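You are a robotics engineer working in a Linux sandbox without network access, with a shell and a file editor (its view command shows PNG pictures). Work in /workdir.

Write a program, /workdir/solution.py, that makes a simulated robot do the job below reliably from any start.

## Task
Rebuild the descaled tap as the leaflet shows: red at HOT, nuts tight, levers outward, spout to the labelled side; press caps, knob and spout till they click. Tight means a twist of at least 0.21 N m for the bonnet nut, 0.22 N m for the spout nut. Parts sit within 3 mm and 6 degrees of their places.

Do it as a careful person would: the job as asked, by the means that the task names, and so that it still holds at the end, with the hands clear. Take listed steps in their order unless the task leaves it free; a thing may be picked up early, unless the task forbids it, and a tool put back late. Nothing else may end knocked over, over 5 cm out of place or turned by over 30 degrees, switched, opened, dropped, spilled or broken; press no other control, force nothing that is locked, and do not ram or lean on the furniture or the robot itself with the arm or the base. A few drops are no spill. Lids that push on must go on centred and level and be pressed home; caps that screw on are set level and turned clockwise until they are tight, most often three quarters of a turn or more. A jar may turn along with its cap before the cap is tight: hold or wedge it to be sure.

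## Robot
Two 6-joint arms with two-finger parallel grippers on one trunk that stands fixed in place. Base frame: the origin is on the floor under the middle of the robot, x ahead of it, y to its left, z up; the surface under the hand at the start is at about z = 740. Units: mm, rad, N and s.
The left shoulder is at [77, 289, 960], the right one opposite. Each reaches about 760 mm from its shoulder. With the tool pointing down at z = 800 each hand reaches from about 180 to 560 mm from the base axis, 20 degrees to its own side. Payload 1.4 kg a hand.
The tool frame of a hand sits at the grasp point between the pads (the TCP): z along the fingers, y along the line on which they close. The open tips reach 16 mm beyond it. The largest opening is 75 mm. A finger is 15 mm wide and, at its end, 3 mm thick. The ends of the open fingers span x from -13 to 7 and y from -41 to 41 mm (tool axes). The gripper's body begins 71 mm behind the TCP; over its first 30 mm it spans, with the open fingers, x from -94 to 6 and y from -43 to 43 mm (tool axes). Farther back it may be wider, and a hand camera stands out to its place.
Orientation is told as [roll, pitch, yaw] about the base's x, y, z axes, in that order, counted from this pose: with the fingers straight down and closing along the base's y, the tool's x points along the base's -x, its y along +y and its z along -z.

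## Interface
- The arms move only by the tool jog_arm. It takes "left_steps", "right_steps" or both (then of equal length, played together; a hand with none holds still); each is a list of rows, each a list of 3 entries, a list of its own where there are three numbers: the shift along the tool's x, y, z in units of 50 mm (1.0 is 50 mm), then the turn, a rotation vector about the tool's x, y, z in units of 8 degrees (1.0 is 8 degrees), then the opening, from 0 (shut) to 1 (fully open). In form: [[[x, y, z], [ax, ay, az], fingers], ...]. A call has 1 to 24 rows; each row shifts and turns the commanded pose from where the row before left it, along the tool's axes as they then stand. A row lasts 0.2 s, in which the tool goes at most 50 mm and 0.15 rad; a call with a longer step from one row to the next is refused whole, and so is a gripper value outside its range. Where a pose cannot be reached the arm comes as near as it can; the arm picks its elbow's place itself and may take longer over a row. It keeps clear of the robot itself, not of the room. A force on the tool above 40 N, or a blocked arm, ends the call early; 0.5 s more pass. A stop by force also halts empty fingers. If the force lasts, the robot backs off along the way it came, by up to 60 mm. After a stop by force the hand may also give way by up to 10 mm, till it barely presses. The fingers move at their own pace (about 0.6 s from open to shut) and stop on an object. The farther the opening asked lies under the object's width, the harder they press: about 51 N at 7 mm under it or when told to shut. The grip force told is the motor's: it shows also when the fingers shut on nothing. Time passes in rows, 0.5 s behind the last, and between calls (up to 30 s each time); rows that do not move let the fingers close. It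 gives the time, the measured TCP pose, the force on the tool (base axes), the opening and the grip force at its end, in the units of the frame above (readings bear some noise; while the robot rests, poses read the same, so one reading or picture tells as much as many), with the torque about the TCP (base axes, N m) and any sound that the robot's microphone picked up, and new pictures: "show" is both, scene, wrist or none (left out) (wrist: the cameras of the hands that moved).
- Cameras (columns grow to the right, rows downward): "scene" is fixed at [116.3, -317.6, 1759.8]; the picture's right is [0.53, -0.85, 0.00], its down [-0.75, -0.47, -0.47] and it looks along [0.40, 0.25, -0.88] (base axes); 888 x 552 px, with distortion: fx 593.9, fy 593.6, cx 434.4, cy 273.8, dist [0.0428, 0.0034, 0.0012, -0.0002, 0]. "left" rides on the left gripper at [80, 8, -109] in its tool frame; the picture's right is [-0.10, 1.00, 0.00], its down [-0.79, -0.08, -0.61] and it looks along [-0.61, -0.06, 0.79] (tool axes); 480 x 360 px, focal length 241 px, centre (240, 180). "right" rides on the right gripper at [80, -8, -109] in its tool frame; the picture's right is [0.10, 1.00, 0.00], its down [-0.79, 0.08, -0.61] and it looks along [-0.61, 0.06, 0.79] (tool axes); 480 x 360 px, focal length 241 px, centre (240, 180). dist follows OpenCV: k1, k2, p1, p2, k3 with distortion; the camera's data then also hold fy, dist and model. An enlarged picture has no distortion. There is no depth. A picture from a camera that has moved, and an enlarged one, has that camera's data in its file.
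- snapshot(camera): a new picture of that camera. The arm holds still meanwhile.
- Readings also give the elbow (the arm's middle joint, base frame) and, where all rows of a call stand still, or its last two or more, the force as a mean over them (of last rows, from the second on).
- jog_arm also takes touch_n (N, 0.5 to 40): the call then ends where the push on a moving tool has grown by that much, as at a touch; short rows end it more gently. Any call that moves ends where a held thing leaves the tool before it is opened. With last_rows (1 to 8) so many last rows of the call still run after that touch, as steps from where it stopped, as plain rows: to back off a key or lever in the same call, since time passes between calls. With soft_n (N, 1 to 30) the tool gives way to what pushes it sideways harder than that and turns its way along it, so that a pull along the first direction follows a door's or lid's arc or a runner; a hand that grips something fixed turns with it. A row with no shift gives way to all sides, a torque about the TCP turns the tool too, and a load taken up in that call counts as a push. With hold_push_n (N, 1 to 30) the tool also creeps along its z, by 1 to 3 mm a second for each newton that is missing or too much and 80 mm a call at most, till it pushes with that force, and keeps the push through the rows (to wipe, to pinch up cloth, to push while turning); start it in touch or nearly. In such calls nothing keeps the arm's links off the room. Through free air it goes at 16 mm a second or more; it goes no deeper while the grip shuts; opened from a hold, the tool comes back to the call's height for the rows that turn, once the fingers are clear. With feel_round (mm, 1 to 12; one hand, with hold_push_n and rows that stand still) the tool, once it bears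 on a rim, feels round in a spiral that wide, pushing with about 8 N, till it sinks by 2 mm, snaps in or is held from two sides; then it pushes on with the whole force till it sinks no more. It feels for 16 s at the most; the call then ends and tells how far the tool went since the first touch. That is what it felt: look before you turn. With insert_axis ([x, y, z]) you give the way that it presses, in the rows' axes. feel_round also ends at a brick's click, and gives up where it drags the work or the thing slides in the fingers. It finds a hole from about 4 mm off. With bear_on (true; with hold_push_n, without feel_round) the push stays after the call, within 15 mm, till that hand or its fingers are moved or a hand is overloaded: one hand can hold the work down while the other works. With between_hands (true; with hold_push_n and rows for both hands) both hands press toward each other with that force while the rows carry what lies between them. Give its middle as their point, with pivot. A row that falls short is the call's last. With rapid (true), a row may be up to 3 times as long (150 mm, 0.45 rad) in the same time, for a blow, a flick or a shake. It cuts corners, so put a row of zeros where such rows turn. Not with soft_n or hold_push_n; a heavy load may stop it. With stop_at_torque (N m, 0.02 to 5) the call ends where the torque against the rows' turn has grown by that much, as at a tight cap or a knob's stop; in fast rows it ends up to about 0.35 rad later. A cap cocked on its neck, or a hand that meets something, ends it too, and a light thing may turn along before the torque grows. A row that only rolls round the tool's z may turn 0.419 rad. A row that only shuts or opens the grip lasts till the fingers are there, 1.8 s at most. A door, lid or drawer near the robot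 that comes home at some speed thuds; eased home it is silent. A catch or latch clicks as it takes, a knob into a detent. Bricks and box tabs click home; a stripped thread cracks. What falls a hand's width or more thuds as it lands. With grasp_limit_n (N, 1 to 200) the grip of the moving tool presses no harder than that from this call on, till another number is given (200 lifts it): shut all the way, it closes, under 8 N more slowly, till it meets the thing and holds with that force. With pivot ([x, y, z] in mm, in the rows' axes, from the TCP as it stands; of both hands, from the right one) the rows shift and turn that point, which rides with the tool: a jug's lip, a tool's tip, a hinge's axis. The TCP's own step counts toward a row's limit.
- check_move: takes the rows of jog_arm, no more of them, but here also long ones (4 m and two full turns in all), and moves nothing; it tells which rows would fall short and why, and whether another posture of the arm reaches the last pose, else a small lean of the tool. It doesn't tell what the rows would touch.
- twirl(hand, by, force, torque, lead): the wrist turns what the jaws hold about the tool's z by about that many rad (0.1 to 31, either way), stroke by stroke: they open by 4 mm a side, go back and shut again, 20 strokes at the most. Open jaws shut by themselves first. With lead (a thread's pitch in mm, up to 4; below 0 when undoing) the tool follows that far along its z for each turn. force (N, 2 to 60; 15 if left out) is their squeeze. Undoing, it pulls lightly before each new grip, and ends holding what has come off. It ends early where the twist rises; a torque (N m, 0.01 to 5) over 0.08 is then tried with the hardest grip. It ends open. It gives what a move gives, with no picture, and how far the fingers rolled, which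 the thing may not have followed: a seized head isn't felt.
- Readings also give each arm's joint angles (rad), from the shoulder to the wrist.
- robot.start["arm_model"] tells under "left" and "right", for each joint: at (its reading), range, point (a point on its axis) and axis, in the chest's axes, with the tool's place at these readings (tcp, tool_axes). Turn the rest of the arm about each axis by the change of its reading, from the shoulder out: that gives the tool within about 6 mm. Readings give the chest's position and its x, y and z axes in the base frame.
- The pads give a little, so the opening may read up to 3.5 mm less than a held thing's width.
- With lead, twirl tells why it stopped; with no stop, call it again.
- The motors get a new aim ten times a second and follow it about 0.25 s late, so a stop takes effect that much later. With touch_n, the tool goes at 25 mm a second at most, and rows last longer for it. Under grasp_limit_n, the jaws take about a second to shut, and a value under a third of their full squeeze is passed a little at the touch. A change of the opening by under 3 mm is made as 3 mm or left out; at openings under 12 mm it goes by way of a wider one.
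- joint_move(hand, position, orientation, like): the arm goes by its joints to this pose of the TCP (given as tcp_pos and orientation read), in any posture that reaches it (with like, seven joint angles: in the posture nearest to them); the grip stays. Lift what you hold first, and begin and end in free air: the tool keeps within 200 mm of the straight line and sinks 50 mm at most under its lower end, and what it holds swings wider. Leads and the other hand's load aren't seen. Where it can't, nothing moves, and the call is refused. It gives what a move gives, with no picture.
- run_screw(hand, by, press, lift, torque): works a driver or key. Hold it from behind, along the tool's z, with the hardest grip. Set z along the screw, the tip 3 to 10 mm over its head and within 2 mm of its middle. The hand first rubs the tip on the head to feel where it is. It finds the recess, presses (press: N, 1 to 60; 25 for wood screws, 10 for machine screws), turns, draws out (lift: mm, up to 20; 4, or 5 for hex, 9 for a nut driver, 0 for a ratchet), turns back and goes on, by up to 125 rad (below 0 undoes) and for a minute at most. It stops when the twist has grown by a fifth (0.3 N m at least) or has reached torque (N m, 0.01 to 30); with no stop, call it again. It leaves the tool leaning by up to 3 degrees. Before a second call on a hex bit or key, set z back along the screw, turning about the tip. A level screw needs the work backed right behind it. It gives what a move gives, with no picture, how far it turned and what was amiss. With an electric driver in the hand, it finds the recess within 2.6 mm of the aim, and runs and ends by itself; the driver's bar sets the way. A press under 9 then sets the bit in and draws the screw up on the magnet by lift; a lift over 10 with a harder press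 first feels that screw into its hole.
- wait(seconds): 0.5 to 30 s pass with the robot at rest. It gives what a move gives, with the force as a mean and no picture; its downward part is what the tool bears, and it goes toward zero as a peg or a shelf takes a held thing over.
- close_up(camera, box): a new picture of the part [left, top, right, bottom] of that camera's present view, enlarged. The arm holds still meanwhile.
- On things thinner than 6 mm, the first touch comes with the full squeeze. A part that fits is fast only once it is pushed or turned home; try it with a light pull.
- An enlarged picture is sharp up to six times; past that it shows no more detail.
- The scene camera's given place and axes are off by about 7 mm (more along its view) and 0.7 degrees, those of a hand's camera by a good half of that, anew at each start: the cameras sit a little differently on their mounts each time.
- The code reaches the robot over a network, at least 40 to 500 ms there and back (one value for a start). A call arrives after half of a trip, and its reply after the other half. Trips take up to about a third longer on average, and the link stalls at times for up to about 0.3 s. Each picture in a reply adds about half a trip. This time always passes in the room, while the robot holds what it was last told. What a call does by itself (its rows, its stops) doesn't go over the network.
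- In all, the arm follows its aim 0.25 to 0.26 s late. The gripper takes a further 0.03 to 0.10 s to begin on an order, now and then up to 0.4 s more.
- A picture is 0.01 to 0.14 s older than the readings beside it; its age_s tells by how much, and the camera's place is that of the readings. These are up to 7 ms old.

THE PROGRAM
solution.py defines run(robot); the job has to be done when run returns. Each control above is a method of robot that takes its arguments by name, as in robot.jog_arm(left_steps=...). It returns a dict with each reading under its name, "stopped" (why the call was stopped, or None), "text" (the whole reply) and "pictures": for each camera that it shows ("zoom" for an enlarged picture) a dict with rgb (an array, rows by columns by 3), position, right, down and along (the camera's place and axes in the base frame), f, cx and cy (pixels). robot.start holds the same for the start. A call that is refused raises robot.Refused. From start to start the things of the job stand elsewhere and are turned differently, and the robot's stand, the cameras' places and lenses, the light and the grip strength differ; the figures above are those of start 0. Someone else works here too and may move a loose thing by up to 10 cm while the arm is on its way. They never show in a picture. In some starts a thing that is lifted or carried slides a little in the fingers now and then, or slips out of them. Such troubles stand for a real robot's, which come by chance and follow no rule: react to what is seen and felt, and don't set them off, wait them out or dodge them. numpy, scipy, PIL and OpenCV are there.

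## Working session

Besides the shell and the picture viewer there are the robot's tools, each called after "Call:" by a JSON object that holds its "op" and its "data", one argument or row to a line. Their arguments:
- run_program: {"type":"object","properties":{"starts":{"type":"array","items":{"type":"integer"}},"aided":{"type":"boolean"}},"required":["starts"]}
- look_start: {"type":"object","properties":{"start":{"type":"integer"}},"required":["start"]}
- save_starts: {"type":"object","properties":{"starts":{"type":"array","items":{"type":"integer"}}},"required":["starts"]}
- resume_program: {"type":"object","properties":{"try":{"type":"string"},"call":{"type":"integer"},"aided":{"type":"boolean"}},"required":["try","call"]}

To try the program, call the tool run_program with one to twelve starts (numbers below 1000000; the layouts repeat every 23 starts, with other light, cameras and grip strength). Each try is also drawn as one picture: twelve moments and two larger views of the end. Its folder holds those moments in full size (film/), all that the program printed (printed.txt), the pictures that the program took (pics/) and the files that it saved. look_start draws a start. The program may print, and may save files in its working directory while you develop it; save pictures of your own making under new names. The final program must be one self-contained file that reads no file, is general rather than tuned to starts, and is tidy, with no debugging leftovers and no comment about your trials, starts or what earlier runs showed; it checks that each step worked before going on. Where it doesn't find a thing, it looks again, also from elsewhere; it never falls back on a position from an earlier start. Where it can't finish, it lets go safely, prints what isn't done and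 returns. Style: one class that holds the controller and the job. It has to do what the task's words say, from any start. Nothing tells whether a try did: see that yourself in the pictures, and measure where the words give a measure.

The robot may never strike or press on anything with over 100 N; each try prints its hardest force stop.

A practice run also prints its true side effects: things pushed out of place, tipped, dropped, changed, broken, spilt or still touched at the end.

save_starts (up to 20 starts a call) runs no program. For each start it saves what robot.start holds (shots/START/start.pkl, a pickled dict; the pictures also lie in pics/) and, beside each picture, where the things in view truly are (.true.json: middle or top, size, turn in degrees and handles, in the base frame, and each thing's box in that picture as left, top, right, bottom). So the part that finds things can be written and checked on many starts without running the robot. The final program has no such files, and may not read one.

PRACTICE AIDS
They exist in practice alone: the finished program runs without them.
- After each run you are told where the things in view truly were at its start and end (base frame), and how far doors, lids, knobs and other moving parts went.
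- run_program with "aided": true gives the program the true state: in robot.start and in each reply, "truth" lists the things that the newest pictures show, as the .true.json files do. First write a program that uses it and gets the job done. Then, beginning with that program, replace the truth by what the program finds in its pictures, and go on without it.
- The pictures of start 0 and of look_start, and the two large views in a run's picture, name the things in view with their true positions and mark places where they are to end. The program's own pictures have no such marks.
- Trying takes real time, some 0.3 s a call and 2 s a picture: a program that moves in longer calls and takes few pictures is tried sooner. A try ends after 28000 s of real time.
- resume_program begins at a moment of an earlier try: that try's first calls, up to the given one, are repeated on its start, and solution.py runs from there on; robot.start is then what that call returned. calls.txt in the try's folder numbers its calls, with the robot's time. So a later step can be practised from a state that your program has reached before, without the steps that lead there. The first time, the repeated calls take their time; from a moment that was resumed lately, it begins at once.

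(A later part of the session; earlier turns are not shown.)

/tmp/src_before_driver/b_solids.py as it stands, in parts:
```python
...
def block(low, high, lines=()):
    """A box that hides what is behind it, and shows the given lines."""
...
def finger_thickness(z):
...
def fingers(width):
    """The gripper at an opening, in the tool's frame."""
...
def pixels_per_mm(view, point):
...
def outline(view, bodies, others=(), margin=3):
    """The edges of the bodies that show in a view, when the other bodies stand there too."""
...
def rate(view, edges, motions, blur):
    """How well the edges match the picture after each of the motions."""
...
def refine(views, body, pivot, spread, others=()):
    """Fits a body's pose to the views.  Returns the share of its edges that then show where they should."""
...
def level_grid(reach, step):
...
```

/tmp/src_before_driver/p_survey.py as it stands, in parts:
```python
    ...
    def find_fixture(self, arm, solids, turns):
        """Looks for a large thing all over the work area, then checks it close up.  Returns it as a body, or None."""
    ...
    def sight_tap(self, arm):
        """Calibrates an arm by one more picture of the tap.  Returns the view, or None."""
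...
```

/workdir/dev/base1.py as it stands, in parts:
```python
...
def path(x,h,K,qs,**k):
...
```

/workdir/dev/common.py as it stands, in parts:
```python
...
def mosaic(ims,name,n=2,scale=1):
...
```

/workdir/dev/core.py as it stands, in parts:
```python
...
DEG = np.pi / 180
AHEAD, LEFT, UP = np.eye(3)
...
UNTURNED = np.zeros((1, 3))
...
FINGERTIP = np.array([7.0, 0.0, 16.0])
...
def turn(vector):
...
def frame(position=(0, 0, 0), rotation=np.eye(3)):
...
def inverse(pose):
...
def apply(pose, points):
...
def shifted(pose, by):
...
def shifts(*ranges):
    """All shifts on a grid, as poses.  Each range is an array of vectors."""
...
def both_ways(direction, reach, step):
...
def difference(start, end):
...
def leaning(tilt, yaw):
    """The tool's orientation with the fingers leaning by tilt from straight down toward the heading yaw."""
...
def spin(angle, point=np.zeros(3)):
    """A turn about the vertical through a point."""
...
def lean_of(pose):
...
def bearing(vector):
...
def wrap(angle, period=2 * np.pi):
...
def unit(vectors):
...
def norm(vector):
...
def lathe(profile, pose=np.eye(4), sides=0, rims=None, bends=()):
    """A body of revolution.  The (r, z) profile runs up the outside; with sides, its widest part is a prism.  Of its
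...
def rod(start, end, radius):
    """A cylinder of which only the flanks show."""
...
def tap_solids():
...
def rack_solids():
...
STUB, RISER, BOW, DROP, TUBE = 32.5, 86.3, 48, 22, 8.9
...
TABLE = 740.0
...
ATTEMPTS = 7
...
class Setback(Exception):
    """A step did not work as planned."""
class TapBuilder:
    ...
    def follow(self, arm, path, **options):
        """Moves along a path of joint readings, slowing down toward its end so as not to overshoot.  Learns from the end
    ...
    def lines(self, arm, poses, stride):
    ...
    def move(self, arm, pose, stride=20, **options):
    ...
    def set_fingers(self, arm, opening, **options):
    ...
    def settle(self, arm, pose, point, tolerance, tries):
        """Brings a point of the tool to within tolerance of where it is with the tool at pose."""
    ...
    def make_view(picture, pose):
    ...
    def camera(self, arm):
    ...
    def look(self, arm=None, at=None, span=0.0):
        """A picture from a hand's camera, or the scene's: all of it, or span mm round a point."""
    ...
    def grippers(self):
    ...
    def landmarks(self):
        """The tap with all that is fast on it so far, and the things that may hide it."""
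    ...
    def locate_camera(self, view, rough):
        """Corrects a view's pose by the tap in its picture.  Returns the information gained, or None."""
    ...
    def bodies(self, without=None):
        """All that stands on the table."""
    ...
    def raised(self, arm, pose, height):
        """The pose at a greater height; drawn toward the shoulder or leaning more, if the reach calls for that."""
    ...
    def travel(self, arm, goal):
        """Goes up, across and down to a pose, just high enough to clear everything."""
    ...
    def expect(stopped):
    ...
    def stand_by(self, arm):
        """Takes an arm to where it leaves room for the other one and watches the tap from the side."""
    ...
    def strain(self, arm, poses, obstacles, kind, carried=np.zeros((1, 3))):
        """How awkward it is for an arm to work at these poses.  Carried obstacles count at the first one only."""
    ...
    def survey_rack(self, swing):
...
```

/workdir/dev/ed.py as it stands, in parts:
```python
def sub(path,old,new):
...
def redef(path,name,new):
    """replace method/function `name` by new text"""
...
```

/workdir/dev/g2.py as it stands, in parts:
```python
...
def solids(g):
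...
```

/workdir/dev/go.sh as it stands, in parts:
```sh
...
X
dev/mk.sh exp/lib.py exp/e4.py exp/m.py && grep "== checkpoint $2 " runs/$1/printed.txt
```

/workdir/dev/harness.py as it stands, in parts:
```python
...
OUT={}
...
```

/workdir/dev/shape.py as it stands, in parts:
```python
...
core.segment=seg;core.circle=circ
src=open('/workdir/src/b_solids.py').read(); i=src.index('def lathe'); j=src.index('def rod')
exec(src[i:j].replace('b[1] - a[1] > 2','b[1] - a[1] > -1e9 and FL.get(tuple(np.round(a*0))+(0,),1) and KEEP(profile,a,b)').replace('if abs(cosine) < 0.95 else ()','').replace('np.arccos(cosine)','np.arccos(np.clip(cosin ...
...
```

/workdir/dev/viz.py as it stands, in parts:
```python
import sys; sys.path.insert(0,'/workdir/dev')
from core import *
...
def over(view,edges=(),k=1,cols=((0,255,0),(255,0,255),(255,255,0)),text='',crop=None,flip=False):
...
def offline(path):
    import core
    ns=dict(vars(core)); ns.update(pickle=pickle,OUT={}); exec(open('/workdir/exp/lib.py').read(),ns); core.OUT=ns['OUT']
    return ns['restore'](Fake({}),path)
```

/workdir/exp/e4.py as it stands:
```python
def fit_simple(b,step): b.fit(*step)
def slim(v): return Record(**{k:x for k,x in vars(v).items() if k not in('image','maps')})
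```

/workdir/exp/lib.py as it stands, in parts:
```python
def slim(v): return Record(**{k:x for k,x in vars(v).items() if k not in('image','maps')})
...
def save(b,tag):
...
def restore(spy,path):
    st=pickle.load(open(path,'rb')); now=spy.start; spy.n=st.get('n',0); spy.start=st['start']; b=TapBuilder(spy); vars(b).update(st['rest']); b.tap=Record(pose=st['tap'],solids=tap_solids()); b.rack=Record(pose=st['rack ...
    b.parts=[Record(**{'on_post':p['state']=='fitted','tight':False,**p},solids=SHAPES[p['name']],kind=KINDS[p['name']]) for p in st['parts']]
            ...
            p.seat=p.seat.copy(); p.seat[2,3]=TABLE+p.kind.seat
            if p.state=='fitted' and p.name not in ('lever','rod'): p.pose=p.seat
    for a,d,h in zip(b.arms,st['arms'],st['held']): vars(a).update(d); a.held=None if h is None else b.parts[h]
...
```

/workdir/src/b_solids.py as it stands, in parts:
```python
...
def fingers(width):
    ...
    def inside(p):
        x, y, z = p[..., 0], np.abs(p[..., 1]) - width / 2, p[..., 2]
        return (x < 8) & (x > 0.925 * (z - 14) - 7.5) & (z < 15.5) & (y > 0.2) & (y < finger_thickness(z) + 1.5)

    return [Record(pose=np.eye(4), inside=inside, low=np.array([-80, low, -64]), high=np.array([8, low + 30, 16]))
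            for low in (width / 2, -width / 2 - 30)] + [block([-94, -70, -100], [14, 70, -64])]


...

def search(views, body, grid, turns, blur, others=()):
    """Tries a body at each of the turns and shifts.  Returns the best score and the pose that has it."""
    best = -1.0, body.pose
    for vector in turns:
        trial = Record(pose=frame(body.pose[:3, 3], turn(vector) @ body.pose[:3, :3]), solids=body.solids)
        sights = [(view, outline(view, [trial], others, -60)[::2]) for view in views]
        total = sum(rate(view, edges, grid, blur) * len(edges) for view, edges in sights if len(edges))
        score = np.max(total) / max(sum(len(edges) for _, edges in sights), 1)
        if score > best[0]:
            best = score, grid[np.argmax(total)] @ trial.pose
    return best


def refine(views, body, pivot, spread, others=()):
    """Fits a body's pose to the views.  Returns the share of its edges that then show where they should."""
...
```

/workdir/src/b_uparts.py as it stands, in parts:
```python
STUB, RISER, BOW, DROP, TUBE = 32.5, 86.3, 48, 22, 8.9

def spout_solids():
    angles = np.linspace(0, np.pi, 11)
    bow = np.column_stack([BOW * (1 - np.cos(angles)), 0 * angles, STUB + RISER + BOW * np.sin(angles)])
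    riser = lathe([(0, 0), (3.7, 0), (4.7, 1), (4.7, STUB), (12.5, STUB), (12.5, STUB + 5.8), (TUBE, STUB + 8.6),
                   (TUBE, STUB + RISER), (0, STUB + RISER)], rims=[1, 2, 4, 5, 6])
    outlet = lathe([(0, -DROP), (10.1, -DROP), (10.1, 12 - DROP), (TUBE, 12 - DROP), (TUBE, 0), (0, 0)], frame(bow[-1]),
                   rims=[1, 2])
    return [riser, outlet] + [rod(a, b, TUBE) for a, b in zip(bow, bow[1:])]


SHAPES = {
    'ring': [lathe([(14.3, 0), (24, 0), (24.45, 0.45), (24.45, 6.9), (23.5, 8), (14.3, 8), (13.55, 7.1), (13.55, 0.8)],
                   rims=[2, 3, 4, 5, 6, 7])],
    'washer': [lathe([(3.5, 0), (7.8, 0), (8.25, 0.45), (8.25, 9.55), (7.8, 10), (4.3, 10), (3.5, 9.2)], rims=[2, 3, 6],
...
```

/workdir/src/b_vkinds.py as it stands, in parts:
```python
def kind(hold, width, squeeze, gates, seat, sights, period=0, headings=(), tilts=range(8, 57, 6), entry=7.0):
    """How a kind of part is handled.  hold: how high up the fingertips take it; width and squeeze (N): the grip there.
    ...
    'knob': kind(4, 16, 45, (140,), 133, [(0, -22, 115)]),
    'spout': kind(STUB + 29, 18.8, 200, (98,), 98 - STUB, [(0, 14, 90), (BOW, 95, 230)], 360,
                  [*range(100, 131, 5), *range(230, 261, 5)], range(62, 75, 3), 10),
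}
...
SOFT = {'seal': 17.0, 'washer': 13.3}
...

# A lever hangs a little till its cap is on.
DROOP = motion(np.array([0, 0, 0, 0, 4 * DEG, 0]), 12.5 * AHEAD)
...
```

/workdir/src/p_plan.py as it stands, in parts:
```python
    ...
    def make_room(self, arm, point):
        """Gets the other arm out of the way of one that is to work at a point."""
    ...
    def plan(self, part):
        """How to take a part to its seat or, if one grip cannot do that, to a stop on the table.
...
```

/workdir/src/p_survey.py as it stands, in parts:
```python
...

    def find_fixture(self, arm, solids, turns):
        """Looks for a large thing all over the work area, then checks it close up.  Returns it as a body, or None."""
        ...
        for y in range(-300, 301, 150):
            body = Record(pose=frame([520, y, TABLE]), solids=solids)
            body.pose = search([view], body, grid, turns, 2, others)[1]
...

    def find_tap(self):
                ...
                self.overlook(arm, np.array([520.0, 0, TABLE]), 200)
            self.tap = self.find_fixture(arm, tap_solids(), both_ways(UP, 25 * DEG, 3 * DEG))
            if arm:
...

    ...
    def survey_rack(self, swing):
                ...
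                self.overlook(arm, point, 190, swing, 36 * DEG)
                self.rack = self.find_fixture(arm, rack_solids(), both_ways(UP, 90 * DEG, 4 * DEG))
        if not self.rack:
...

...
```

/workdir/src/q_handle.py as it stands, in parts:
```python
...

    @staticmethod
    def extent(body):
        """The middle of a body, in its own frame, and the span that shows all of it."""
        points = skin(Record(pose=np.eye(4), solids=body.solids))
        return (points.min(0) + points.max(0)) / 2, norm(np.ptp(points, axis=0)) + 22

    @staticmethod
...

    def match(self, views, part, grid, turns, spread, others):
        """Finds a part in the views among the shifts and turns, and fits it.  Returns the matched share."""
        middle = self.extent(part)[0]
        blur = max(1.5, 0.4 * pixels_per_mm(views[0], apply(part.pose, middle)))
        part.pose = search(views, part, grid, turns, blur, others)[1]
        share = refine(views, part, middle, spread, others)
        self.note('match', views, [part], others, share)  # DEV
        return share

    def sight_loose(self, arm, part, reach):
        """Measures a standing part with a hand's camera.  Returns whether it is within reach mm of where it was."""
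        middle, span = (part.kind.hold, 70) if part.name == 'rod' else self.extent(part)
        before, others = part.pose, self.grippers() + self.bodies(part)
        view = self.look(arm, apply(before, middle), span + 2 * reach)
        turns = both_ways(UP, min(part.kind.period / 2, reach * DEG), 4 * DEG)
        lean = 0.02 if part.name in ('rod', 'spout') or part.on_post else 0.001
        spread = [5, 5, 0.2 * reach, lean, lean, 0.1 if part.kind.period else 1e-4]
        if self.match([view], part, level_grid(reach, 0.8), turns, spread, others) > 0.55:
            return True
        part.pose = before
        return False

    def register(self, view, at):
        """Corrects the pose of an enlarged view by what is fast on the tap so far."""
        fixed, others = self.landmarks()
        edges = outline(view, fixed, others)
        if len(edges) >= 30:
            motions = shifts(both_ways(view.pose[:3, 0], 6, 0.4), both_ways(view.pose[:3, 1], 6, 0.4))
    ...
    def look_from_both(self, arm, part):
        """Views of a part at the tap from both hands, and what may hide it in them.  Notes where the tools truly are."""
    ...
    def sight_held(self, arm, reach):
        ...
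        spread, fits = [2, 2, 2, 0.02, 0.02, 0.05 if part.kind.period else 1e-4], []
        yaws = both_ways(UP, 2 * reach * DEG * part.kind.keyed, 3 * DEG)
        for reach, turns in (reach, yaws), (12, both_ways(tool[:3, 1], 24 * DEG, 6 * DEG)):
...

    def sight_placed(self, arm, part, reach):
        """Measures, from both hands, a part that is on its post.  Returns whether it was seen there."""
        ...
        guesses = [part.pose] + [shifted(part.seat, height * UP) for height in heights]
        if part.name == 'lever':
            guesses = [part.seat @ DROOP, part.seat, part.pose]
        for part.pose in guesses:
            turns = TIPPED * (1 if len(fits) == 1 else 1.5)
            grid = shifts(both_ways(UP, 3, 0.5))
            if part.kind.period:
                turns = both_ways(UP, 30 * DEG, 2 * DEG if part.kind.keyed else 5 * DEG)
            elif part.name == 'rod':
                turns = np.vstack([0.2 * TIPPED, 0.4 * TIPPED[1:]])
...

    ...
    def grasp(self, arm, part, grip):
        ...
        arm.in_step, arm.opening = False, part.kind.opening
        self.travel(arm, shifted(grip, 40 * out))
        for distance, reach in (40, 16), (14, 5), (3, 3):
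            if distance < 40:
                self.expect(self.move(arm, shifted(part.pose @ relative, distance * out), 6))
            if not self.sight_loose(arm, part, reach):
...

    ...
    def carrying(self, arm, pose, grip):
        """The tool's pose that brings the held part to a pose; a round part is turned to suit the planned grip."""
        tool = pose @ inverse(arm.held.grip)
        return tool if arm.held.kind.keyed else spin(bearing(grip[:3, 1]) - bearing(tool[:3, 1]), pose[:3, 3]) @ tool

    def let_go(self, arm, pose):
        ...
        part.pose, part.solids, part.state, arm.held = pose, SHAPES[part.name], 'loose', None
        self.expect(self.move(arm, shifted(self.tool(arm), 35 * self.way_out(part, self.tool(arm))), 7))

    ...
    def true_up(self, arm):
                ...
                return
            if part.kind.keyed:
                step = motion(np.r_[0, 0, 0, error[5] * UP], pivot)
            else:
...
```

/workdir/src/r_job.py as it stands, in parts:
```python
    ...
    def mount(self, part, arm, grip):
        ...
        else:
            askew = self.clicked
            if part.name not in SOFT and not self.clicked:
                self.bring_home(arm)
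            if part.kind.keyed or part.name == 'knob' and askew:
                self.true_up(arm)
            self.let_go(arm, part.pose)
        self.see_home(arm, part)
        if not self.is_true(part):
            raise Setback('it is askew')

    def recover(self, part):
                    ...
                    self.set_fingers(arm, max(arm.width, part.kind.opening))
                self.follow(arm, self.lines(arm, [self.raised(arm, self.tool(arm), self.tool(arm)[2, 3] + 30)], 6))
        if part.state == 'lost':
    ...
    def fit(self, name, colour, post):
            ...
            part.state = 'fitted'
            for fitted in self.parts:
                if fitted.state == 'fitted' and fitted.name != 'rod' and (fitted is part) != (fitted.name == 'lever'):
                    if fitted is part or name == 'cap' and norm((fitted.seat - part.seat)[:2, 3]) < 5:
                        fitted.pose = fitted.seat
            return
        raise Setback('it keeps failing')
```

```bash
cd /workdir && cp -r src /tmp/src_before_spout2 && python3 - <<'E'
import sys; sys.path.insert(0,'/workdir/dev')
from ed import *
sub('src/b_solids.py',"""            for low in (width / 2, -width / 2 - 30)] + [block([-94, -70, -100], [14, 70, -64])]""",
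"""            for low in (width / 2, -width / 2 - 30)] + [block([-94, -half, -100], [14, half, -64])]""")
sub('src/b_solids.py',"""        return (x < 8) & (x > 0.925 * (z - 14) - 7.5) & (z < 15.5) & (y > 0.2) & (y < finger_thickness(z) + 1.5)

""","""        return (x < 8) & (x > 0.925 * (z - 14) - 7.5) & (z < 15.5) & (y > 0.2) & (y < finger_thickness(z) + 1.5)

    half = max(46, width / 2 + 32)
""")
redef('src/b_solids.py','search','''
def search(views, body, grid, turns, blur, others=()):
    """Tries a body at each of the turns and shifts.  Returns the mean score of the best pose, and that pose.  Poses are
    ranked by what their edges score beyond chance, so that hiding edges neither helps nor hurts."""
    best = -np.inf, -1.0, body.pose
    for vector in turns:
        trial = Record(pose=frame(body.pose[:3, 3], turn(vector) @ body.pose[:3, :3]), solids=body.solids)
        sights = [(view, outline(view, [trial], others, -60)[::2]) for view in views]
        count = sum(len(edges) for _, edges in sights)
        total = sum(rate(view, edges, grid, blur) * len(edges) for view, edges in sights if len(edges))
        if count and total.max() - 0.25 * count > best[0]:
            best = total.max() - 0.25 * count, total.max() / count, grid[total.argmax()] @ trial.pose
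    return best[1:]
''')
sub('src/b_vkinds.py',"""    'spout': kind(STUB + 29, 18.8, 200, (98,), 98 - STUB, [(0, 14, 90), (BOW, 95, 230)], 360,
                  [*range(100, 131, 5), *range(230, 261, 5)], range(62, 75, 3), 10),""",
"""    'spout': kind(STUB + 30, 2 * TUBE, 200, (98,), 98 - STUB, [(0, 20, 100), (BOW, 115, 200)], 360,
                  [*range(100, 131, 3), *range(230, 261, 3)], range(62, 75, 3), 10),""")
sub('src/b_vkinds.py',"""# A lever hangs a little""","""# Parts that stay free to swing: the point by which they are set straight, its width, and how far off it may end.
HANDLES = {'lever': ((47, 0, 3), 11.5, 2.2), 'knob': ((0, 0, 4), 16, 2.0), 'spout': ((2 * BOW, 0, STUB + RISER - 19), 20, 3.0)}

# A lever hangs a little""")
sub('src/p_survey.py',"self.rack = self.find_fixture(arm, rack_solids(), both_ways(UP, 90 * DEG, 4 * DEG))","self.rack = self.find_fixture(arm, 'rack', rack_solids(), both_ways(UP, 90 * DEG, 4 * DEG))")
sub('src/p_survey.py',"self.find_fixture(arm, tap_solids(),","self.find_fixture(arm, 'tap', tap_solids(),")
sub('src/p_survey.py',"def find_fixture(self, arm, solids, turns):","def find_fixture(self, arm, name, solids, turns):")
sub('src/p_survey.py',"body = Record(pose=frame([520, y, TABLE]), solids=solids)","body = Record(name=name, pose=frame([520, y, TABLE]), solids=solids)")
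sub('exp/lib.py',"b.tap=Record(pose=st['tap'],solids=tap_solids()); b.rack=Record(pose=st['rack'],solids=rack_solids())","b.tap=Record(name='tap',pose=st['tap'],solids=tap_solids()); b.rack=Record(name='rack',pose=st['rack'],solids=rack_solids())")
sub('exp/lib.py',"p.name not in ('lever','rod')","p.name not in ('lever','rod','knob','spout')")
redef('src/q_handle.py','match','''
    def match(self, views, part, grid, turns, spread, others):
        """Finds a part in the views among the shifts and turns, and fits it.  Returns the matched share.  The spout is
        placed by its riser alone, and then swung to where its bow shows."""
        body = Record(pose=part.pose, solids=part.solids[:1] if part.name == 'spout' else part.solids)
        middle = part.kind.hold / 2 if part.name == 'spout' else self.extent(body)[0]
        blur = max(1.5, 0.4 * pixels_per_mm(views[0], apply(body.pose, middle)))
        body.pose = search(views, body, grid, turns, blur, others)[1]
        share = refine(views, body, middle, spread, others)
        part.pose = body.pose
        if part.name == 'spout':
            for reach, step, blur in (60, 3, 4), (4, 0.5, 2):
                bow = Record(pose=part.pose, solids=part.solids[1:])
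                swung = search(views, bow, shifts(both_ways(UP, 3, 1)), both_ways(part.pose[:3, 2], reach * DEG, step * DEG),
                               blur, others)[1]
                part.pose = frame(part.pose[:3, 3], swung[:3, :3])
        self.note('match', views, [part], others, share)  # DEV
        return share
''')
redef('src/q_handle.py','sight_loose','''
    def sight_loose(self, arm, part, reach):
        """Measures a standing part with a hand's camera.  Returns whether it is within reach mm of where it was."""
        before, others, grid = part.pose, self.grippers() + self.bodies(part), level_grid(reach, 0.8)
        sights, turns = [self.extent(part)], both_ways(UP, min(part.kind.period / 2, reach * DEG), 4 * DEG)
        lean = 0.02 if part.name in ('rod', 'spout') or part.on_post else 0.001
        if part.name == 'rod':
            sights = [(part.kind.hold, 70)]
        elif part.name == 'spout':
            sights, turns = [(part.kind.hold, 80)] + sights, UNTURNED
            grid = shifts(*(both_ways(axis, limit, 0.8) for axis, limit in zip(np.eye(3), (reach, reach, reach / 2))))
        views = [self.look(arm, apply(before, point), span + 2 * reach) for point, span in sights]
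        spread = [5, 5, 0.2 * reach, lean, lean, 0.1 if part.kind.period else 1e-4]
        if self.match(views, part, grid, turns, spread, others) > 0.55:
            return True
        part.pose = before
        return False
''')
sub('src/q_handle.py',"yaws = both_ways(UP, 2 * reach * DEG * part.kind.keyed, 3 * DEG)","yaws = both_ways(UP, 2 * reach * DEG * (part.name == 'lever'), 3 * DEG)")
sub('src/q_handle.py',"""            if part.kind.period:
                turns = both_ways(UP, 30 * DEG, 2 * DEG if part.kind.keyed else 5 * DEG)
            elif part.name == 'rod':""","""            if part.name == 'lever':
                turns = both_ways(UP, 90 * DEG, 2 * DEG)
            elif part.name == 'bonnet nut':
                turns = both_ways(UP, 30 * DEG, 5 * DEG)
            elif part.name in ('rod', 'spout'):""")
redef('src/q_handle.py','way_out','''
    @staticmethod
    def way_out(part, tool):
        """The shift by which open fingers leave a part: upward, but not through the spout's bow."""
        return -65 * tool[:3, 2] if part.name == 'spout' else 40 * UP
''')
sub('src/q_handle.py',"""        self.travel(arm, shifted(grip, 40 * out))
        for distance, reach in (40, 16), (14, 5), (3, 3):
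            if distance < 40:
                self.expect(self.move(arm, shifted(part.pose @ relative, distance * out), 6))""","""        self.travel(arm, shifted(grip, out))
        if part.name == 'spout':
            self.sight_tap(arm)
        for distance, reach in (1, 16), (0.35, 5), (0.07, 3):
            if distance < 1:
                self.expect(self.move(arm, shifted(part.pose @ relative, distance * out), 6))""")
sub('src/q_handle.py',"""        \"\"\"The tool's pose that brings the held part to a pose; a round part is turned to suit the planned grip.\"\"\"
        tool = pose @ inverse(arm.held.grip)
        return tool if arm.held.kind.keyed else spin(""","""        \"\"\"The tool's pose that brings the held part to a pose; any part but a lever is turned to suit the planned grip.\"\"\"
        tool = pose @ inverse(arm.held.grip)
        return tool if arm.held.name == 'lever' else spin(""")
sub('src/q_handle.py',"shifted(self.tool(arm), 35 * self.way_out(part, self.tool(arm))), 7))","shifted(self.tool(arm), self.way_out(part, self.tool(arm))), 7))")
redef('src/q_handle.py','true_up','')
redef('src/q_handle.py','is_true','')
sub('src/r_job.py',"""            askew = self.clicked
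            if part.name not in SOFT and not self.clicked:
                self.bring_home(arm)
            if part.kind.keyed or part.name == 'knob' and askew:
                self.true_up(arm)
""","""            if part.name not in SOFT and not self.clicked:
                self.bring_home(arm)
""")
sub('src/r_job.py',"""        if not self.is_true(part):
            raise Setback('it is askew')
""","")
open('src/q_swing.py','w').write('''
    # --------------------------------------------------------------------------------------------------- straightening

    @staticmethod
    def offset(part):
        """The level shift that takes a part's handle to its place."""
        point = HANDLES[part.name][0]
        return (apply(part.seat, point) - apply(part.pose, point)) * [1, 1, 0]

    def pinch(self, part):
        """How to nudge a part's handle toward its place by shutting the fingers: the arm, the tool's pose, the opening."""
        point, width, _ = HANDLES[part.name]
        now, step = apply(part.pose, point), self.offset(part)
        across = step if part.name == 'knob' else part.pose[:3, 1]
        step = unit(across) * np.clip(step @ unit(across), -18, 18)
        jaws = Record(width=width, opening=width + 2 * norm(step) + (8 if part.name == 'knob' else 14))
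        obstacles = self.obstacles(part)
        obstacles = obstacles[np.linalg.norm(obstacles[:, :2] - now[:2], axis=1) > 10]
        options = []
        for arm in self.arms:
            if (now[1] - self.tap.pose[1, 3]) * arm.side > -60:
                for aside in -105, -90, -75, 75, 90, 105:
                    yaw = bearing(across) + aside * DEG
                    swing = wrap(yaw - bearing(now - arm.points[0]))
                    for tilt in np.arange(8, 57, 8) * DEG if abs(swing) < 2 else ():
                        pose = frame(now + step, leaning(tilt, yaw)) @ frame(-FINGERTIP)
                        cost = self.strain(arm, [pose, shifted(pose, self.way_out(part, pose))], obstacles, jaws)
                        options.append((cost + swing ** 2 + (abs(aside) != 90) + (tilt / (30 * DEG) - 1) ** 2, arm, pose))
        cost, arm, pose = min(options, key=lambda option: option[0], default=(np.inf, None, None))
        if cost == np.inf:
            raise Setback('no grip reaches it')
        return arm, pose, jaws.opening

    def nudge(self, part):
        """Shuts the fingers lightly round a part's handle, centred on where it is to go."""
        arm, pose, opening = self.pinch(part)
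        out = self.way_out(part, pose)
        self.stand_by(self.other(arm))
        arm.post, arm.opening = None, opening
        self.travel(arm, shifted(pose, out))
        try:
            for share in 0.4, 0, 0:
                self.look_from_both(arm, part)
                goal = shifted(pose, share * out + (self.tool(arm) - arm.seen)[:3, 3])
                if norm((goal - self.tool(arm))[:3, 3]) > 6:
                    self.expect(self.move(arm, goal, 6))
                else:
                    self.settle(arm, goal, FINGERTIP, (0.5, 0.5, 2.0), 6)
            self.set_fingers(arm, 0, grasp_limit_n=10)
            print('    nudged', arm.width, difference(goal, self.tool(arm))[:3])  # DEV
            self.set_fingers(arm, opening)
        finally:
            self.move(arm, shifted(self.tool(arm), out), 7)

    def straighten(self):
        """Sees to it that the levers point outward, the spout ahead and the knob stands over its guide, as far as they
        are on.  Returns the names of those that do not."""
        askew = []
        for part in self.parts:
            if part.state != 'fitted' or part.name not in HANDLES:
                continue
            for attempt in range(ATTEMPTS + 1):
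                try:
                    for arm in self.arms:
                        self.stand_by(arm)
                    seen = self.sight_placed(self.right, part, 0)
                    print('    straight?', part.name, seen, self.offset(part))  # DEV
                    if seen and norm(self.offset(part)) < HANDLES[part.name][2] * (1 + attempt / 20):
                        break
                    if seen and attempt < ATTEMPTS:
                        self.nudge(part)
                except Setback as setback:
                    print(f'{part.name}: {setback}')
            else:
                askew.append(part.name)
        return askew
''')
sub('src/r_job.py',"""            for fitted in self.parts:
                if fitted.state == 'fitted' and fitted.name != 'rod' and (fitted is part) != (fitted.name == 'lever'):
                    if fitted is part or name == 'cap' and norm((fitted.seat - part.seat)[:2, 3]) < 5:
                        fitted.pose = fitted.seat
            return
""","""            if name not in (*HANDLES, 'rod'):
                part.pose = part.seat
            return
""")
sub('src/r_job.py',"""                self.follow(arm, self.lines(arm, [self.raised(arm, self.tool(arm), self.tool(arm)[2, 3] + 30)], 6))""",
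"""                clear = shifted(self.tool(arm), 40 * UP if arm.held else self.way_out(part, self.tool(arm)))
                self.move(arm, self.raised(arm, clear, 0), 6)""")
sub('exp/e4.py',"def fit_simple(b,step): b.fit(*step)","def fit_simple(b,step): b.fit(*step); print('askew',b.straighten())")
E
dev/mk.sh exp/lib.py exp/e4.py exp/m.py && cat > dev/t2.py <<'E'
from viz import *
L=pickle.load(open('runs/039_start4/log.pkl','rb')); N=L['out']['notes']
b=offline('runs/038_start4/ck_18.pkl'); import core; b.robot.n=0
def full(v):
    w=TapBuilder.make_view(dict(rgb=v.rgb,f=v.f,cx=v.centre[0]+.5,cy=v.centre[1]+.5),v.pose.copy()); w.grain=v.grain; return w
sp=b.parts[-1]; ims=[]; rack=frame(b.tap.pose[:3,3]+[65,210,38-STUB],turn([0,0,np.pi])); sp.seat=b.seat('spout',0)
print(sp.pose[:3,3],rack[:3,3])
for k in (0,4,22,23,24):
    v=full(N[k]['view']); occ=[Record(pose=t,solids=fingers(w)) for t,w in N[k]['arms']]
    b.grippers=lambda:occ
    if k<5: b.locate_camera(v,False); occ[0].pose=v.pose@inverse(b.left.mount)
    sp.pose=shifted(rack,[5,-4,2]) if k<5 else spin(70*DEG,rack[:3,3])@rack; t=time.time()
    s=b.match([v],sp,shifts(*(both_ways(a,l,.8) for a,l in zip(np.eye(3),(16,16,8)))),UNTURNED,[5,5,3,.02,.02,.1],occ+b.bodies(sp))
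    print(k,round(s,2),difference(rack,sp.pose)*[1,1,1,57,57,57],round(time.time()-t,1)); ims.append(over(v,[outline(v,[sp],occ+b.bodies(sp))],k=.8,flip=True))
ims=ims[:4]
for k in (27,37,47,57,67,77,87,97,107,117,127,133,139,145,151,157,167):
    vs=[full(N[k+i]['view']) for i in range(4)]
    occ=[Record(pose=vs[i].pose@inverse(a.mount),solids=fingers(N[k]['arms'][j][1])) for j,(i,a) in enumerate(((0,b.left),(2,b.right)))]+b.bodies(sp)
    p0=N[k]['poses'][0][1]@frame([0,0,24-STUB]); sp.pose=frame(p0[:3,3],turn([0,0,np.pi])); t=time.time()
    s=b.match(vs,sp,shifts(*(both_ways(a,9,.6) for a in np.eye(3))),UNTURNED,[2,2,2,.02,.02,.05],occ)
    print(k,round(s,2),difference(sp.seat,sp.pose)*[1,1,1,57,57,57],round(time.time()-t,1))
    if k in (27,47,151): ims+=[over(v,[outline(v,[sp],occ)],k=.8,flip=True) for v in vs]
mosaic(ims,'m1.png',4)
E
python3 dev/t2.py
```

```text
[573.42 110.87 752.13] [581.83 104.72 745.5 ]
    tap seen 0.68 [ 1.02 -4.84  2.52]
0 0.63 [  5.2    1.96   3.61   0.17  -0.15 -20.41] 0.8
    tap seen 0.65 [-0.18 -5.43 -1.96]
4 0.57 [ -9.29 -18.94  -3.75   0.44  -0.33  -1.94] 0.7
22 0.68 [19.03  5.29 -3.55  1.15 -1.14 77.93] 0.7
23 0.69 [16.34  4.12 -2.01  0.74 -0.96 74.7 ] 0.9
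24 0.67 [17.76  2.62 -2.68  1.45 -0.2  64.3 ] 0.7
27 0.56 [-6.86  1.57 31.41  2.07  1.01  3.32] 2.2
37 0.64 [ 5.99  9.1  24.03  1.56  0.49 15.94] 2.0
47 0.57 [ 6.27  8.78 23.07  1.16  1.34  8.52] 2.1
57 0.6 [ 5.76  8.57 29.3   1.35  1.07  7.55] 2.1
67 0.76 [-1.11 -4.98 33.05 -1.72  2.1   4.09] 2.2
77 0.66 [-0.55 -1.06 28.64 -0.77  2.44 11.73] 2.1
87 0.72 [-0.66 -1.44 27.92 -1.53  2.31  9.88] 1.9
97 0.74 [-0.2  -0.38 27.14 -0.2   1.34 10.54] 1.9
107 0.78 [-1.69 -4.53 37.35 -0.13  1.04 14.96] 2.2
117 0.79 [-0.28 -0.25 25.98  1.26  0.45 19.88] 2.1
127 0.77 [-0.13 -0.07 16.15  1.28  1.2  19.5 ] 2.2
133 0.8 [-0.09 -0.01  2.46  1.74  0.88 19.11] 2.2
139 0.77 [-0.23 -0.16  1.31  1.45  1.17 18.97] 2.1
145 0.8 [-0.26 -0.1   1.03  1.39  1.32 18.68] 2.3
151 0.78 [-0.12 -0.01  0.86  1.58  1.15 18.78] 2.3
157 0.72 [ 1.04  0.53 -2.08  0.01 -0.56 18.92] 2.2
167 0.86 [ 0.06 -0.89  0.02 -0.04 -0.54 19.42] 2.3
```

View /workdir/m1.png

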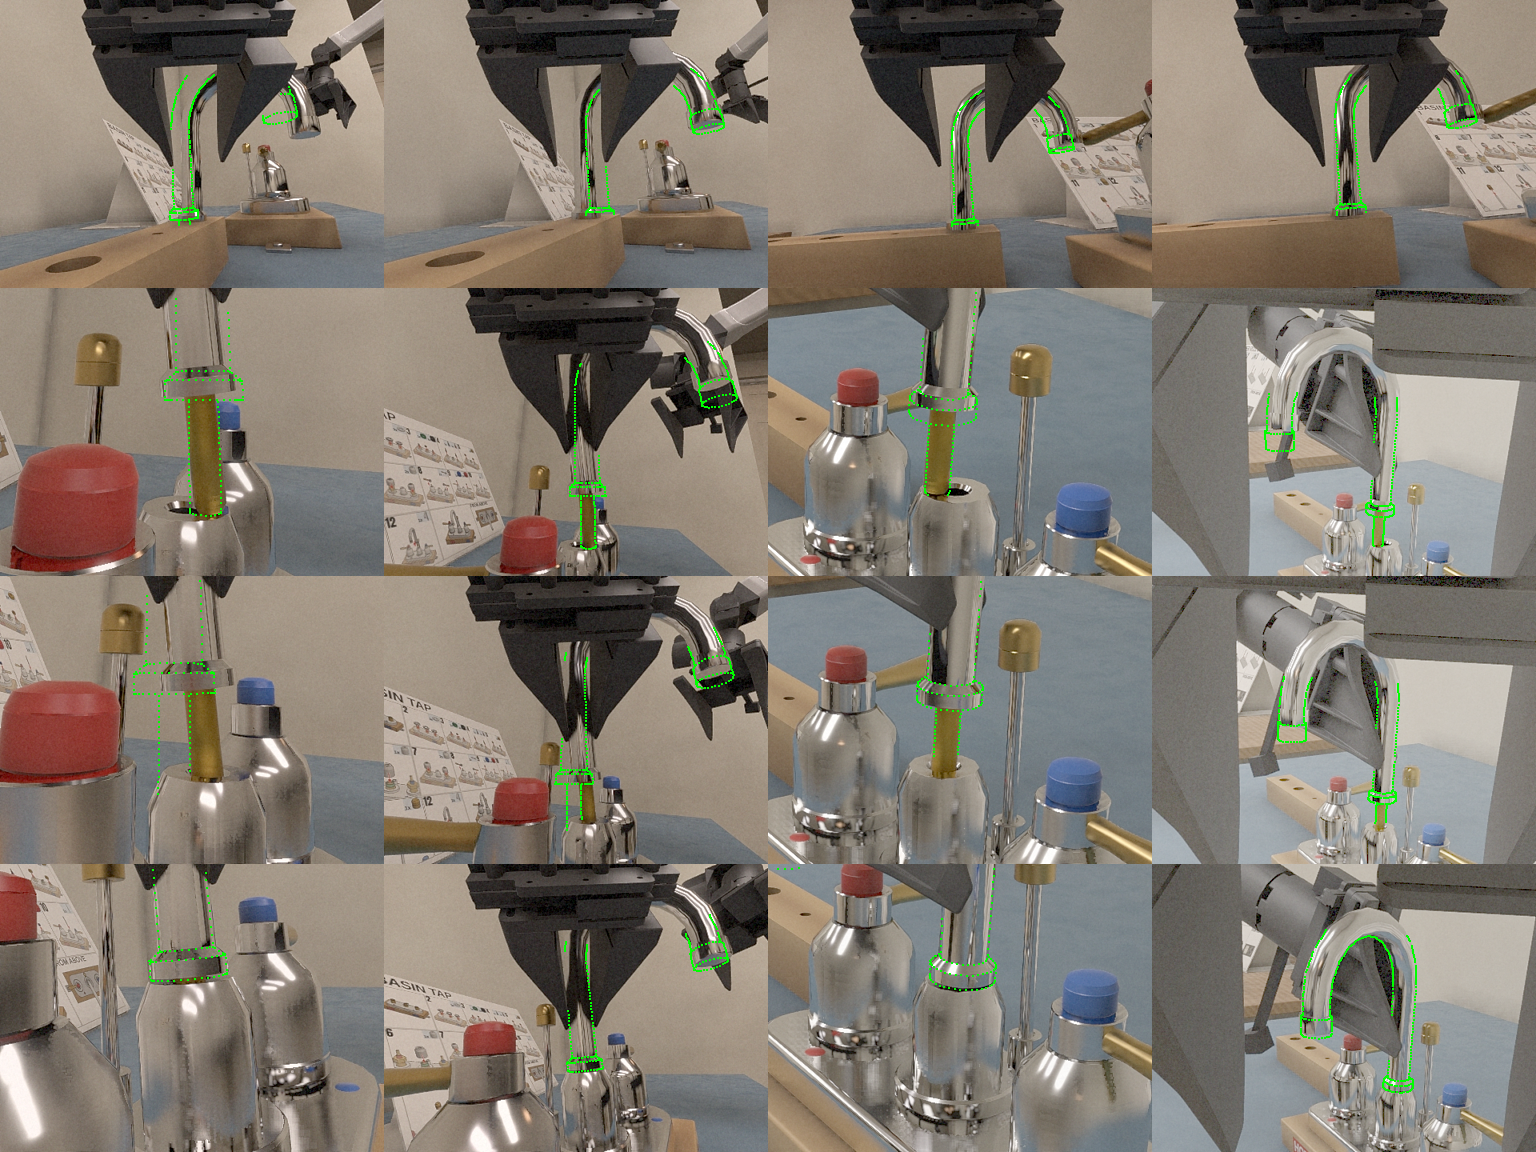

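```bash
cd /workdir && cat > dev/t2.py <<'E'
from viz import *
L=pickle.load(open('runs/039_start4/log.pkl','rb')); N=L['out']['notes']
b=offline('runs/038_start4/ck_18.pkl'); import core; b.robot.n=0
def full(v):
    w=TapBuilder.make_view(dict(rgb=v.rgb,f=v.f,cx=v.centre[0]+.5,cy=v.centre[1]+.5),v.pose.copy()); w.grain=v.grain; return w
sp=b.parts[-1]; ims=[]; rack=frame(b.tap.pose[:3,3]+[65,210,38-STUB],turn([0,0,np.pi])@turn([0,.03,0])); sp.seat=b.seat('spout',0)
print(b.rack.pose[:3,3],bearing(b.rack.pose[:3,0])/DEG)
for k,y in ((0,0),(4,0),(5,10),(9,30),(10,40),(17,60),(18,70),(22,80),(23,80),(24,80)):
    v=full(N[k]['view']); occ=[Record(pose=t,solids=fingers(w)) for t,w in N[k]['arms']]
    sp.pose=spin(y*DEG,rack[:3,3])@rack; t=time.time(); O=occ+b.bodies(sp)
    sc,sp.pose=search([v],sp,shifts(*(both_ways(a,l,1.5) for a,l in zip(np.eye(3),(18,18,9)))),both_ways(UP,24*DEG,3*DEG),1.5,O)
    s=refine([v],sp,np.array([0,0,60.]),[5,5,3,.02,.02,.1],O)
    print(k,round(sc,2),round(s,2),difference(rack,sp.pose)*[1,1,1,57,57,57],round(time.time()-t,1)); ims.append(over(v,[outline(v,[sp],O),outline(v,[b.rack,b.tap],occ)],k=.8,flip=True))
ims=ims[:6]+ims[-2:]
for k in (27,37,47,57,67,77,87,97,107,117,127,133,139,145,151,157,167):
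    vs=[full(N[k+i]['view']) for i in range(4)]
    occ=[Record(pose=vs[i].pose@inverse(a.mount),solids=fingers(N[k]['arms'][j][1])) for j,(i,a) in enumerate(((0,b.left),(2,b.right)))]+b.bodies(sp)
    p0=N[k]['poses'][0][1]@frame([0,0,24-STUB]); sp.pose=frame(p0[:3,3],turn([0,0,np.pi+.2])); t=time.time()
    sc,sp.pose=search(vs,sp,shifts(*(both_ways(a,9,.9) for a in np.eye(3))),both_ways(UP,15*DEG,3*DEG),2,occ)
    s=refine(vs,sp,np.array([0,0,30.]),[2,2,2,.02,.02,.05],occ)
    print(k,round(sc,2),round(s,2),difference(sp.seat,sp.pose)*[1,1,1,57,57,57],round(time.time()-t,1),'reg',round(N[k-2]['share'],2))
    if k in (27,47): ims+=[over(v,[outline(v,[sp],occ),outline(v,b.landmarks()[0],occ+[sp])],k=.8,flip=True) for v in vs]
mosaic(ims,'m1.png',4)
E
python3 dev/t2.py
```

```text
[573.38 190.48 738.68] -0.3236184698767228
0 0.53 0.56 [-10.22   0.58   1.     0.12   0.09   7.8 ] 1.7
4 0.58 0.66 [-9.63  4.5   0.84  0.82 -0.61  9.41] 1.6
5 0.5 0.57 [-5.71 10.88 -3.54  1.03  0.29  5.26] 1.2
9 0.59 0.53 [-10.35 -13.56   7.37  -1.34  -0.85  50.13] 1.6
10 0.53 0.54 [-13.81   6.14  -0.69   0.01   0.03  50.68] 1.4
17 0.61 0.7 [15.88  5.45 -3.17  0.89 -1.24 43.13] 1.6
18 0.53 0.46 [16.2  -3.4  -2.38 -0.81 -0.99 49.03] 1.5
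22 0.56 0.69 [ 4.4   6.09 -2.04  0.74 -0.36 79.49] 1.9
23 0.55 0.56 [ 7.3  -9.29  2.81 -0.77 -0.47 90.04] 1.5
24 0.55 0.74 [ 2.11  3.51 -1.64  1.82  0.27 79.44] 1.4
27 0.44 0.52 [-6.74  1.48 31.96  2.61 -0.12 -3.5 ] 3.3 reg 0.61
37 0.48 0.6 [ 6.15  8.6  23.53 -0.06  0.82 16.29] 3.0 reg 0.68
47 0.49 0.57 [ 6.49  8.57 23.29  0.82  0.85 10.24] 3.2 reg 0.63
57 0.48 0.56 [ 0.   -0.54 32.41  1.    0.15 13.1 ] 3.1 reg 0.67
67 0.55 0.63 [-0.65 -4.26 32.82  0.67  0.5   4.93] 3.3 reg 0.64
77 0.52 0.6 [ 0.47 -0.25 26.64  0.36  0.01 13.84] 2.8 reg 0.63
87 0.54 0.65 [-0.07 -0.87 27.72 -0.42  0.85 10.62] 2.9 reg 0.59
97 0.59 0.75 [-0.22 -0.09 27.38  0.58  1.27 10.47] 2.7 reg 0.64
107 0.56 0.75 [-1.7  -4.52 37.35 -0.17  1.04 14.18] 3.3 reg 0.73
117 0.61 0.76 [-0.33 -0.22 25.97  1.32  0.55 19.34] 2.8 reg 0.61
127 0.54 0.77 [-0.16 -0.04 16.11  1.31  1.23 19.12] 3.3 reg 0.66
133 0.55 0.76 [-0.    0.23  2.45  1.81  0.85 18.74] 2.8 reg 0.62
139 0.57 0.75 [-0.3  -0.21  1.31  1.41  1.24 18.83] 2.5 reg 0.64
145 0.57 0.76 [-0.05 -0.21  1.02  1.22  1.18 18.98] 2.4 reg 0.65
151 0.57 0.74 [ 0.56  0.6   0.64  1.64  0.78 18.56] 2.5 reg 0.53
157 0.6 0.69 [-0.05 -0.09 -2.04 -0.15  0.26 17.83] 2.3 reg 0.4
167 0.59 0.77 [-0.11 -0.99  0.03 -0.1  -0.31 19.18] 2.5 reg 0.62
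```

View /workdir/m1.png

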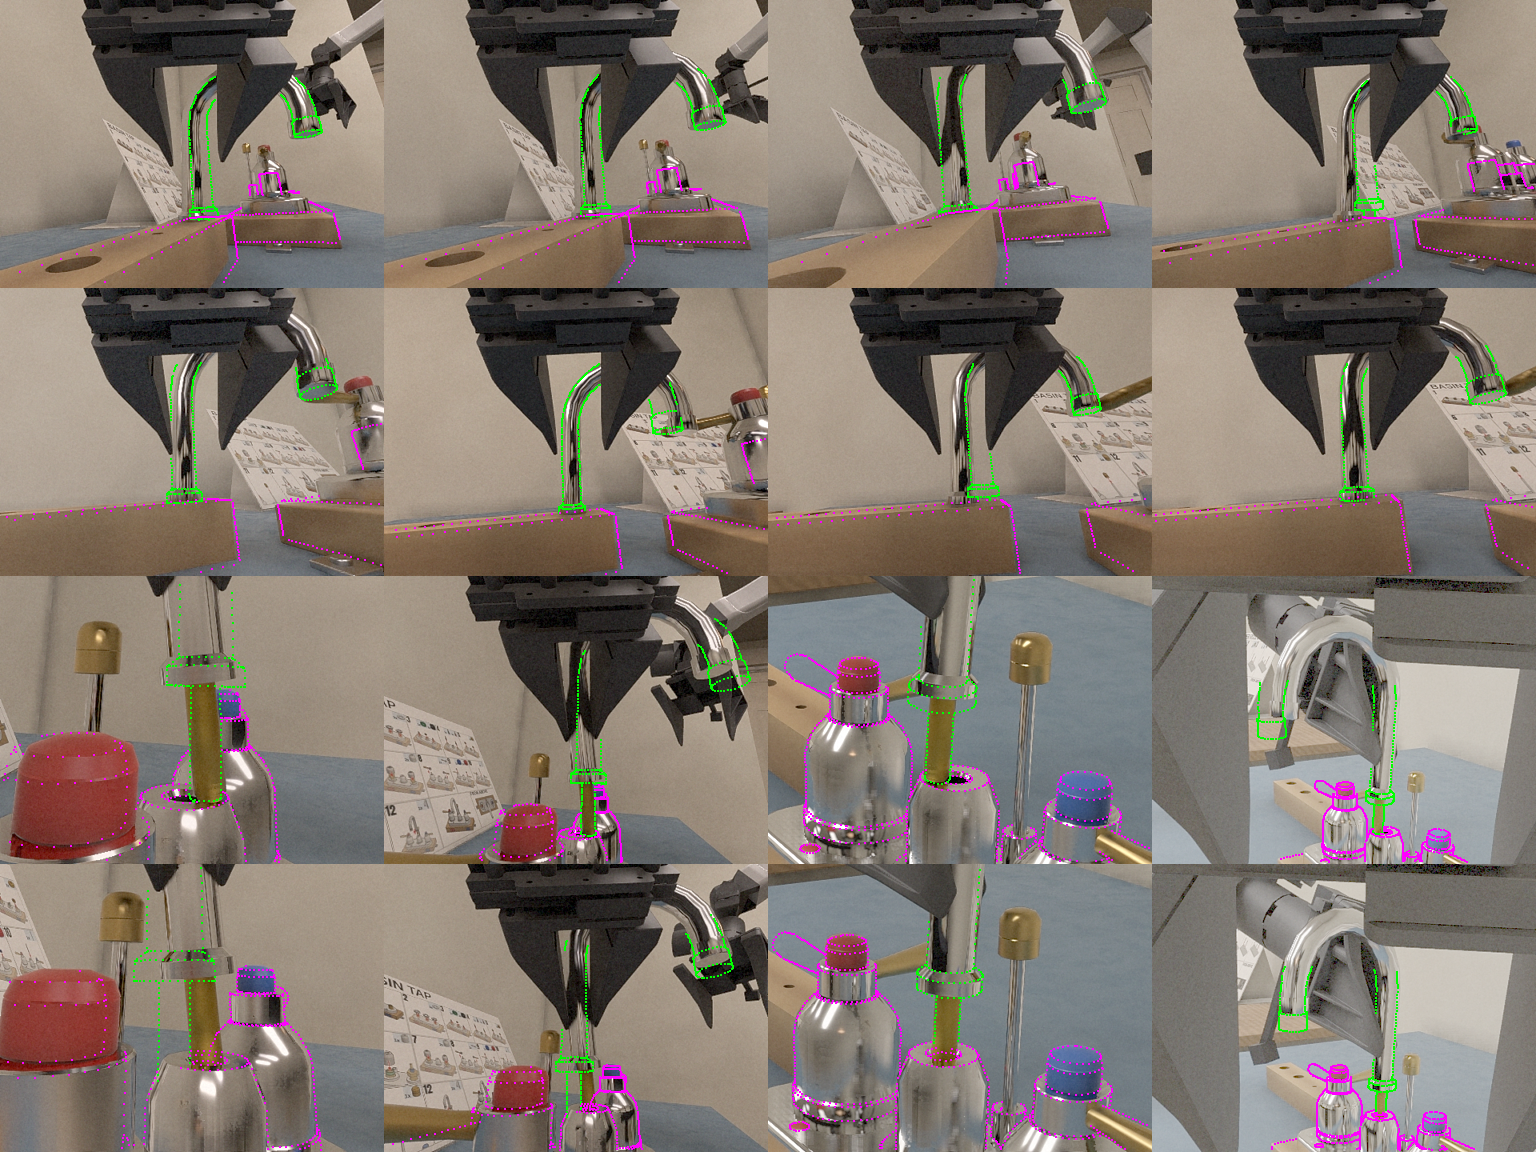

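```bash
cd /workdir && python3 - <<'E'
import sys; sys.path.insert(0,'/workdir/dev')
from ed import *
redef('src/b_uparts.py','spout_solids','''
def spout_solids():
    """The riser is left without edges: its chrome mirrors streaks that look more like its outline than its outline does."""
    angles = np.linspace(0, np.pi, 11)
    bow = np.column_stack([BOW * (1 - np.cos(angles)), 0 * angles, STUB + RISER + BOW * np.sin(angles)])
    foot = lathe([(0, 0), (3.7, 0), (4.7, 1), (4.7, STUB), (12.5, STUB), (12.5, STUB + 5.8), (TUBE, STUB + 8.6),
                  (TUBE, STUB + 14), (0, STUB + 14)], rims=[1, 2, 4, 5, 6])
    riser = rod((STUB + 13) * UP, bow[0], TUBE)
    riser.edges = lambda eye: np.zeros((0, 6))
    outlet = lathe([(0, -DROP), (10.1, -DROP), (10.1, 12 - DROP), (TUBE, 12 - DROP), (TUBE, 0), (0, 0)], frame(bow[-1]),
                   rims=[1, 2])
    return [foot, riser, outlet] + [rod(a, b, TUBE) for a, b in zip(bow, bow[1:])]
''')
sub('src/p_plan.py','solids=part.solids[1:]','solids=part.solids[2:]')
redef('src/q_handle.py','match','''
    def match(self, views, part, grid, turns, spread, others):
        """Finds a part in the views among the shifts and turns, and fits it.  Returns the matched share."""
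        middle = part.kind.hold / 2 if part.name == 'spout' else self.extent(part)[0]
        blur = max(1.5, 0.4 * pixels_per_mm(views[0], apply(part.pose, middle)))
        part.pose = search(views, part, grid, turns, blur, others)[1]
        share = refine(views, part, middle, spread, others)
        self.note('match', views, [part], others, share)  # DEV
        return share
''')
sub('src/q_handle.py',"(part.name == 'lever'), 3 * DEG)","part.kind.keyed, 2 * DEG)")
sub('src/q_handle.py',"            sights, turns = [(part.kind.hold, 80)] + sights, UNTURNED\n","            sights = [((STUB + 5) * UP, 50)] + sights\n")
sub('src/q_handle.py',"""            if part.name == 'lever':
                turns = both_ways(UP, 90 * DEG, 2 * DEG)""","""            if part.kind.keyed:
                turns = both_ways(UP, 90 * DEG, 2 * DEG)""")
sub('src/q_handle.py',"elif part.name in ('rod', 'spout'):\n                turns = np","elif part.name == 'rod':\n                turns = np")
E
cat > exp/m.py <<'E'
def main(spy):
    b=restore(spy,'/workdir/runs/038_start4/ck_18.pkl')
    p=b.parts[-1]; print(p.pose[:3,3], b.rack.pose[:3,3]); p.state='lost'
    b.survey_rack(0); print(p.pose[:3,3], b.rack.pose[:3,3], lean_of(p.pose)/DEG)
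    p.seat=b.seat('spout',0); arm,taking,leaving,stop=b.plan(p); print(np.arccos(-taking[2,2])/DEG,bearing(taking[:3,2])/DEG)
    save(b,'rack'); V=OUT['v']=[]; out=b.way_out(p,taking); b.make_room(arm,taking[:3,3]); arm.in_step,arm.opening=False,p.kind.opening
    b.travel(arm,shifted(taking,out)); OUT['prior']=p.pose.copy(); OUT['rack']=b.rack.pose.copy(); OUT['tools']=[]
    for d in (1,.65,.35):
        if d<1: b.move(arm,shifted(taking,d*out),6)
        for at,span in ((None,0),(apply(p.pose,(STUB+5)*UP),70),(apply(p.pose,(96,0,STUB+70)),70)):
            V.append((str(d),slim(b.look(arm,at,span)))); OUT['tools'].append([(b.tool(a),a.width) for a in b.arms])
    b.move(arm,shifted(taking,out),6)
E
dev/mk.sh exp/lib.py exp/e4.py exp/m.py && python3 dev/t2.py | head -12
```

```text
[573.38 190.48 738.68] -0.3236184698767228
0 0.54 0.58 [-11.16   0.28   0.82  -0.17   0.41   8.55] 1.5
4 0.55 0.69 [-9.36  3.53  0.91  0.46 -0.71  9.31] 1.3
5 0.46 0.63 [-2.3  12.65 -4.    0.51 -0.61  3.61] 1.2
9 0.53 0.7 [-10.84  -3.09  -1.65   0.23  -0.09  43.82] 1.6
10 0.5 0.6 [-9.52  1.55 -1.24  1.29  0.97 45.42] 1.2
17 0.57 0.68 [16.49  4.24 -3.47  0.32 -1.21 43.15] 1.4
18 0.46 0.66 [-7.    5.18 -4.05 -0.26 -0.48 67.37] 1.2
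22 0.54 0.73 [ 2.7   7.29 -2.05  1.59 -0.02 78.9 ] 1.6
23 0.5 0.64 [-0.03  3.01 -0.96  0.23  0.44 85.43] 1.2
24 0.47 0.58 [-1.39  0.17 -1.31  0.18  0.37 85.04] 1.3
27 0.44 0.56 [-6.47  2.44 31.97  2.55  1.01  1.87] 3.6 reg 0.61
```

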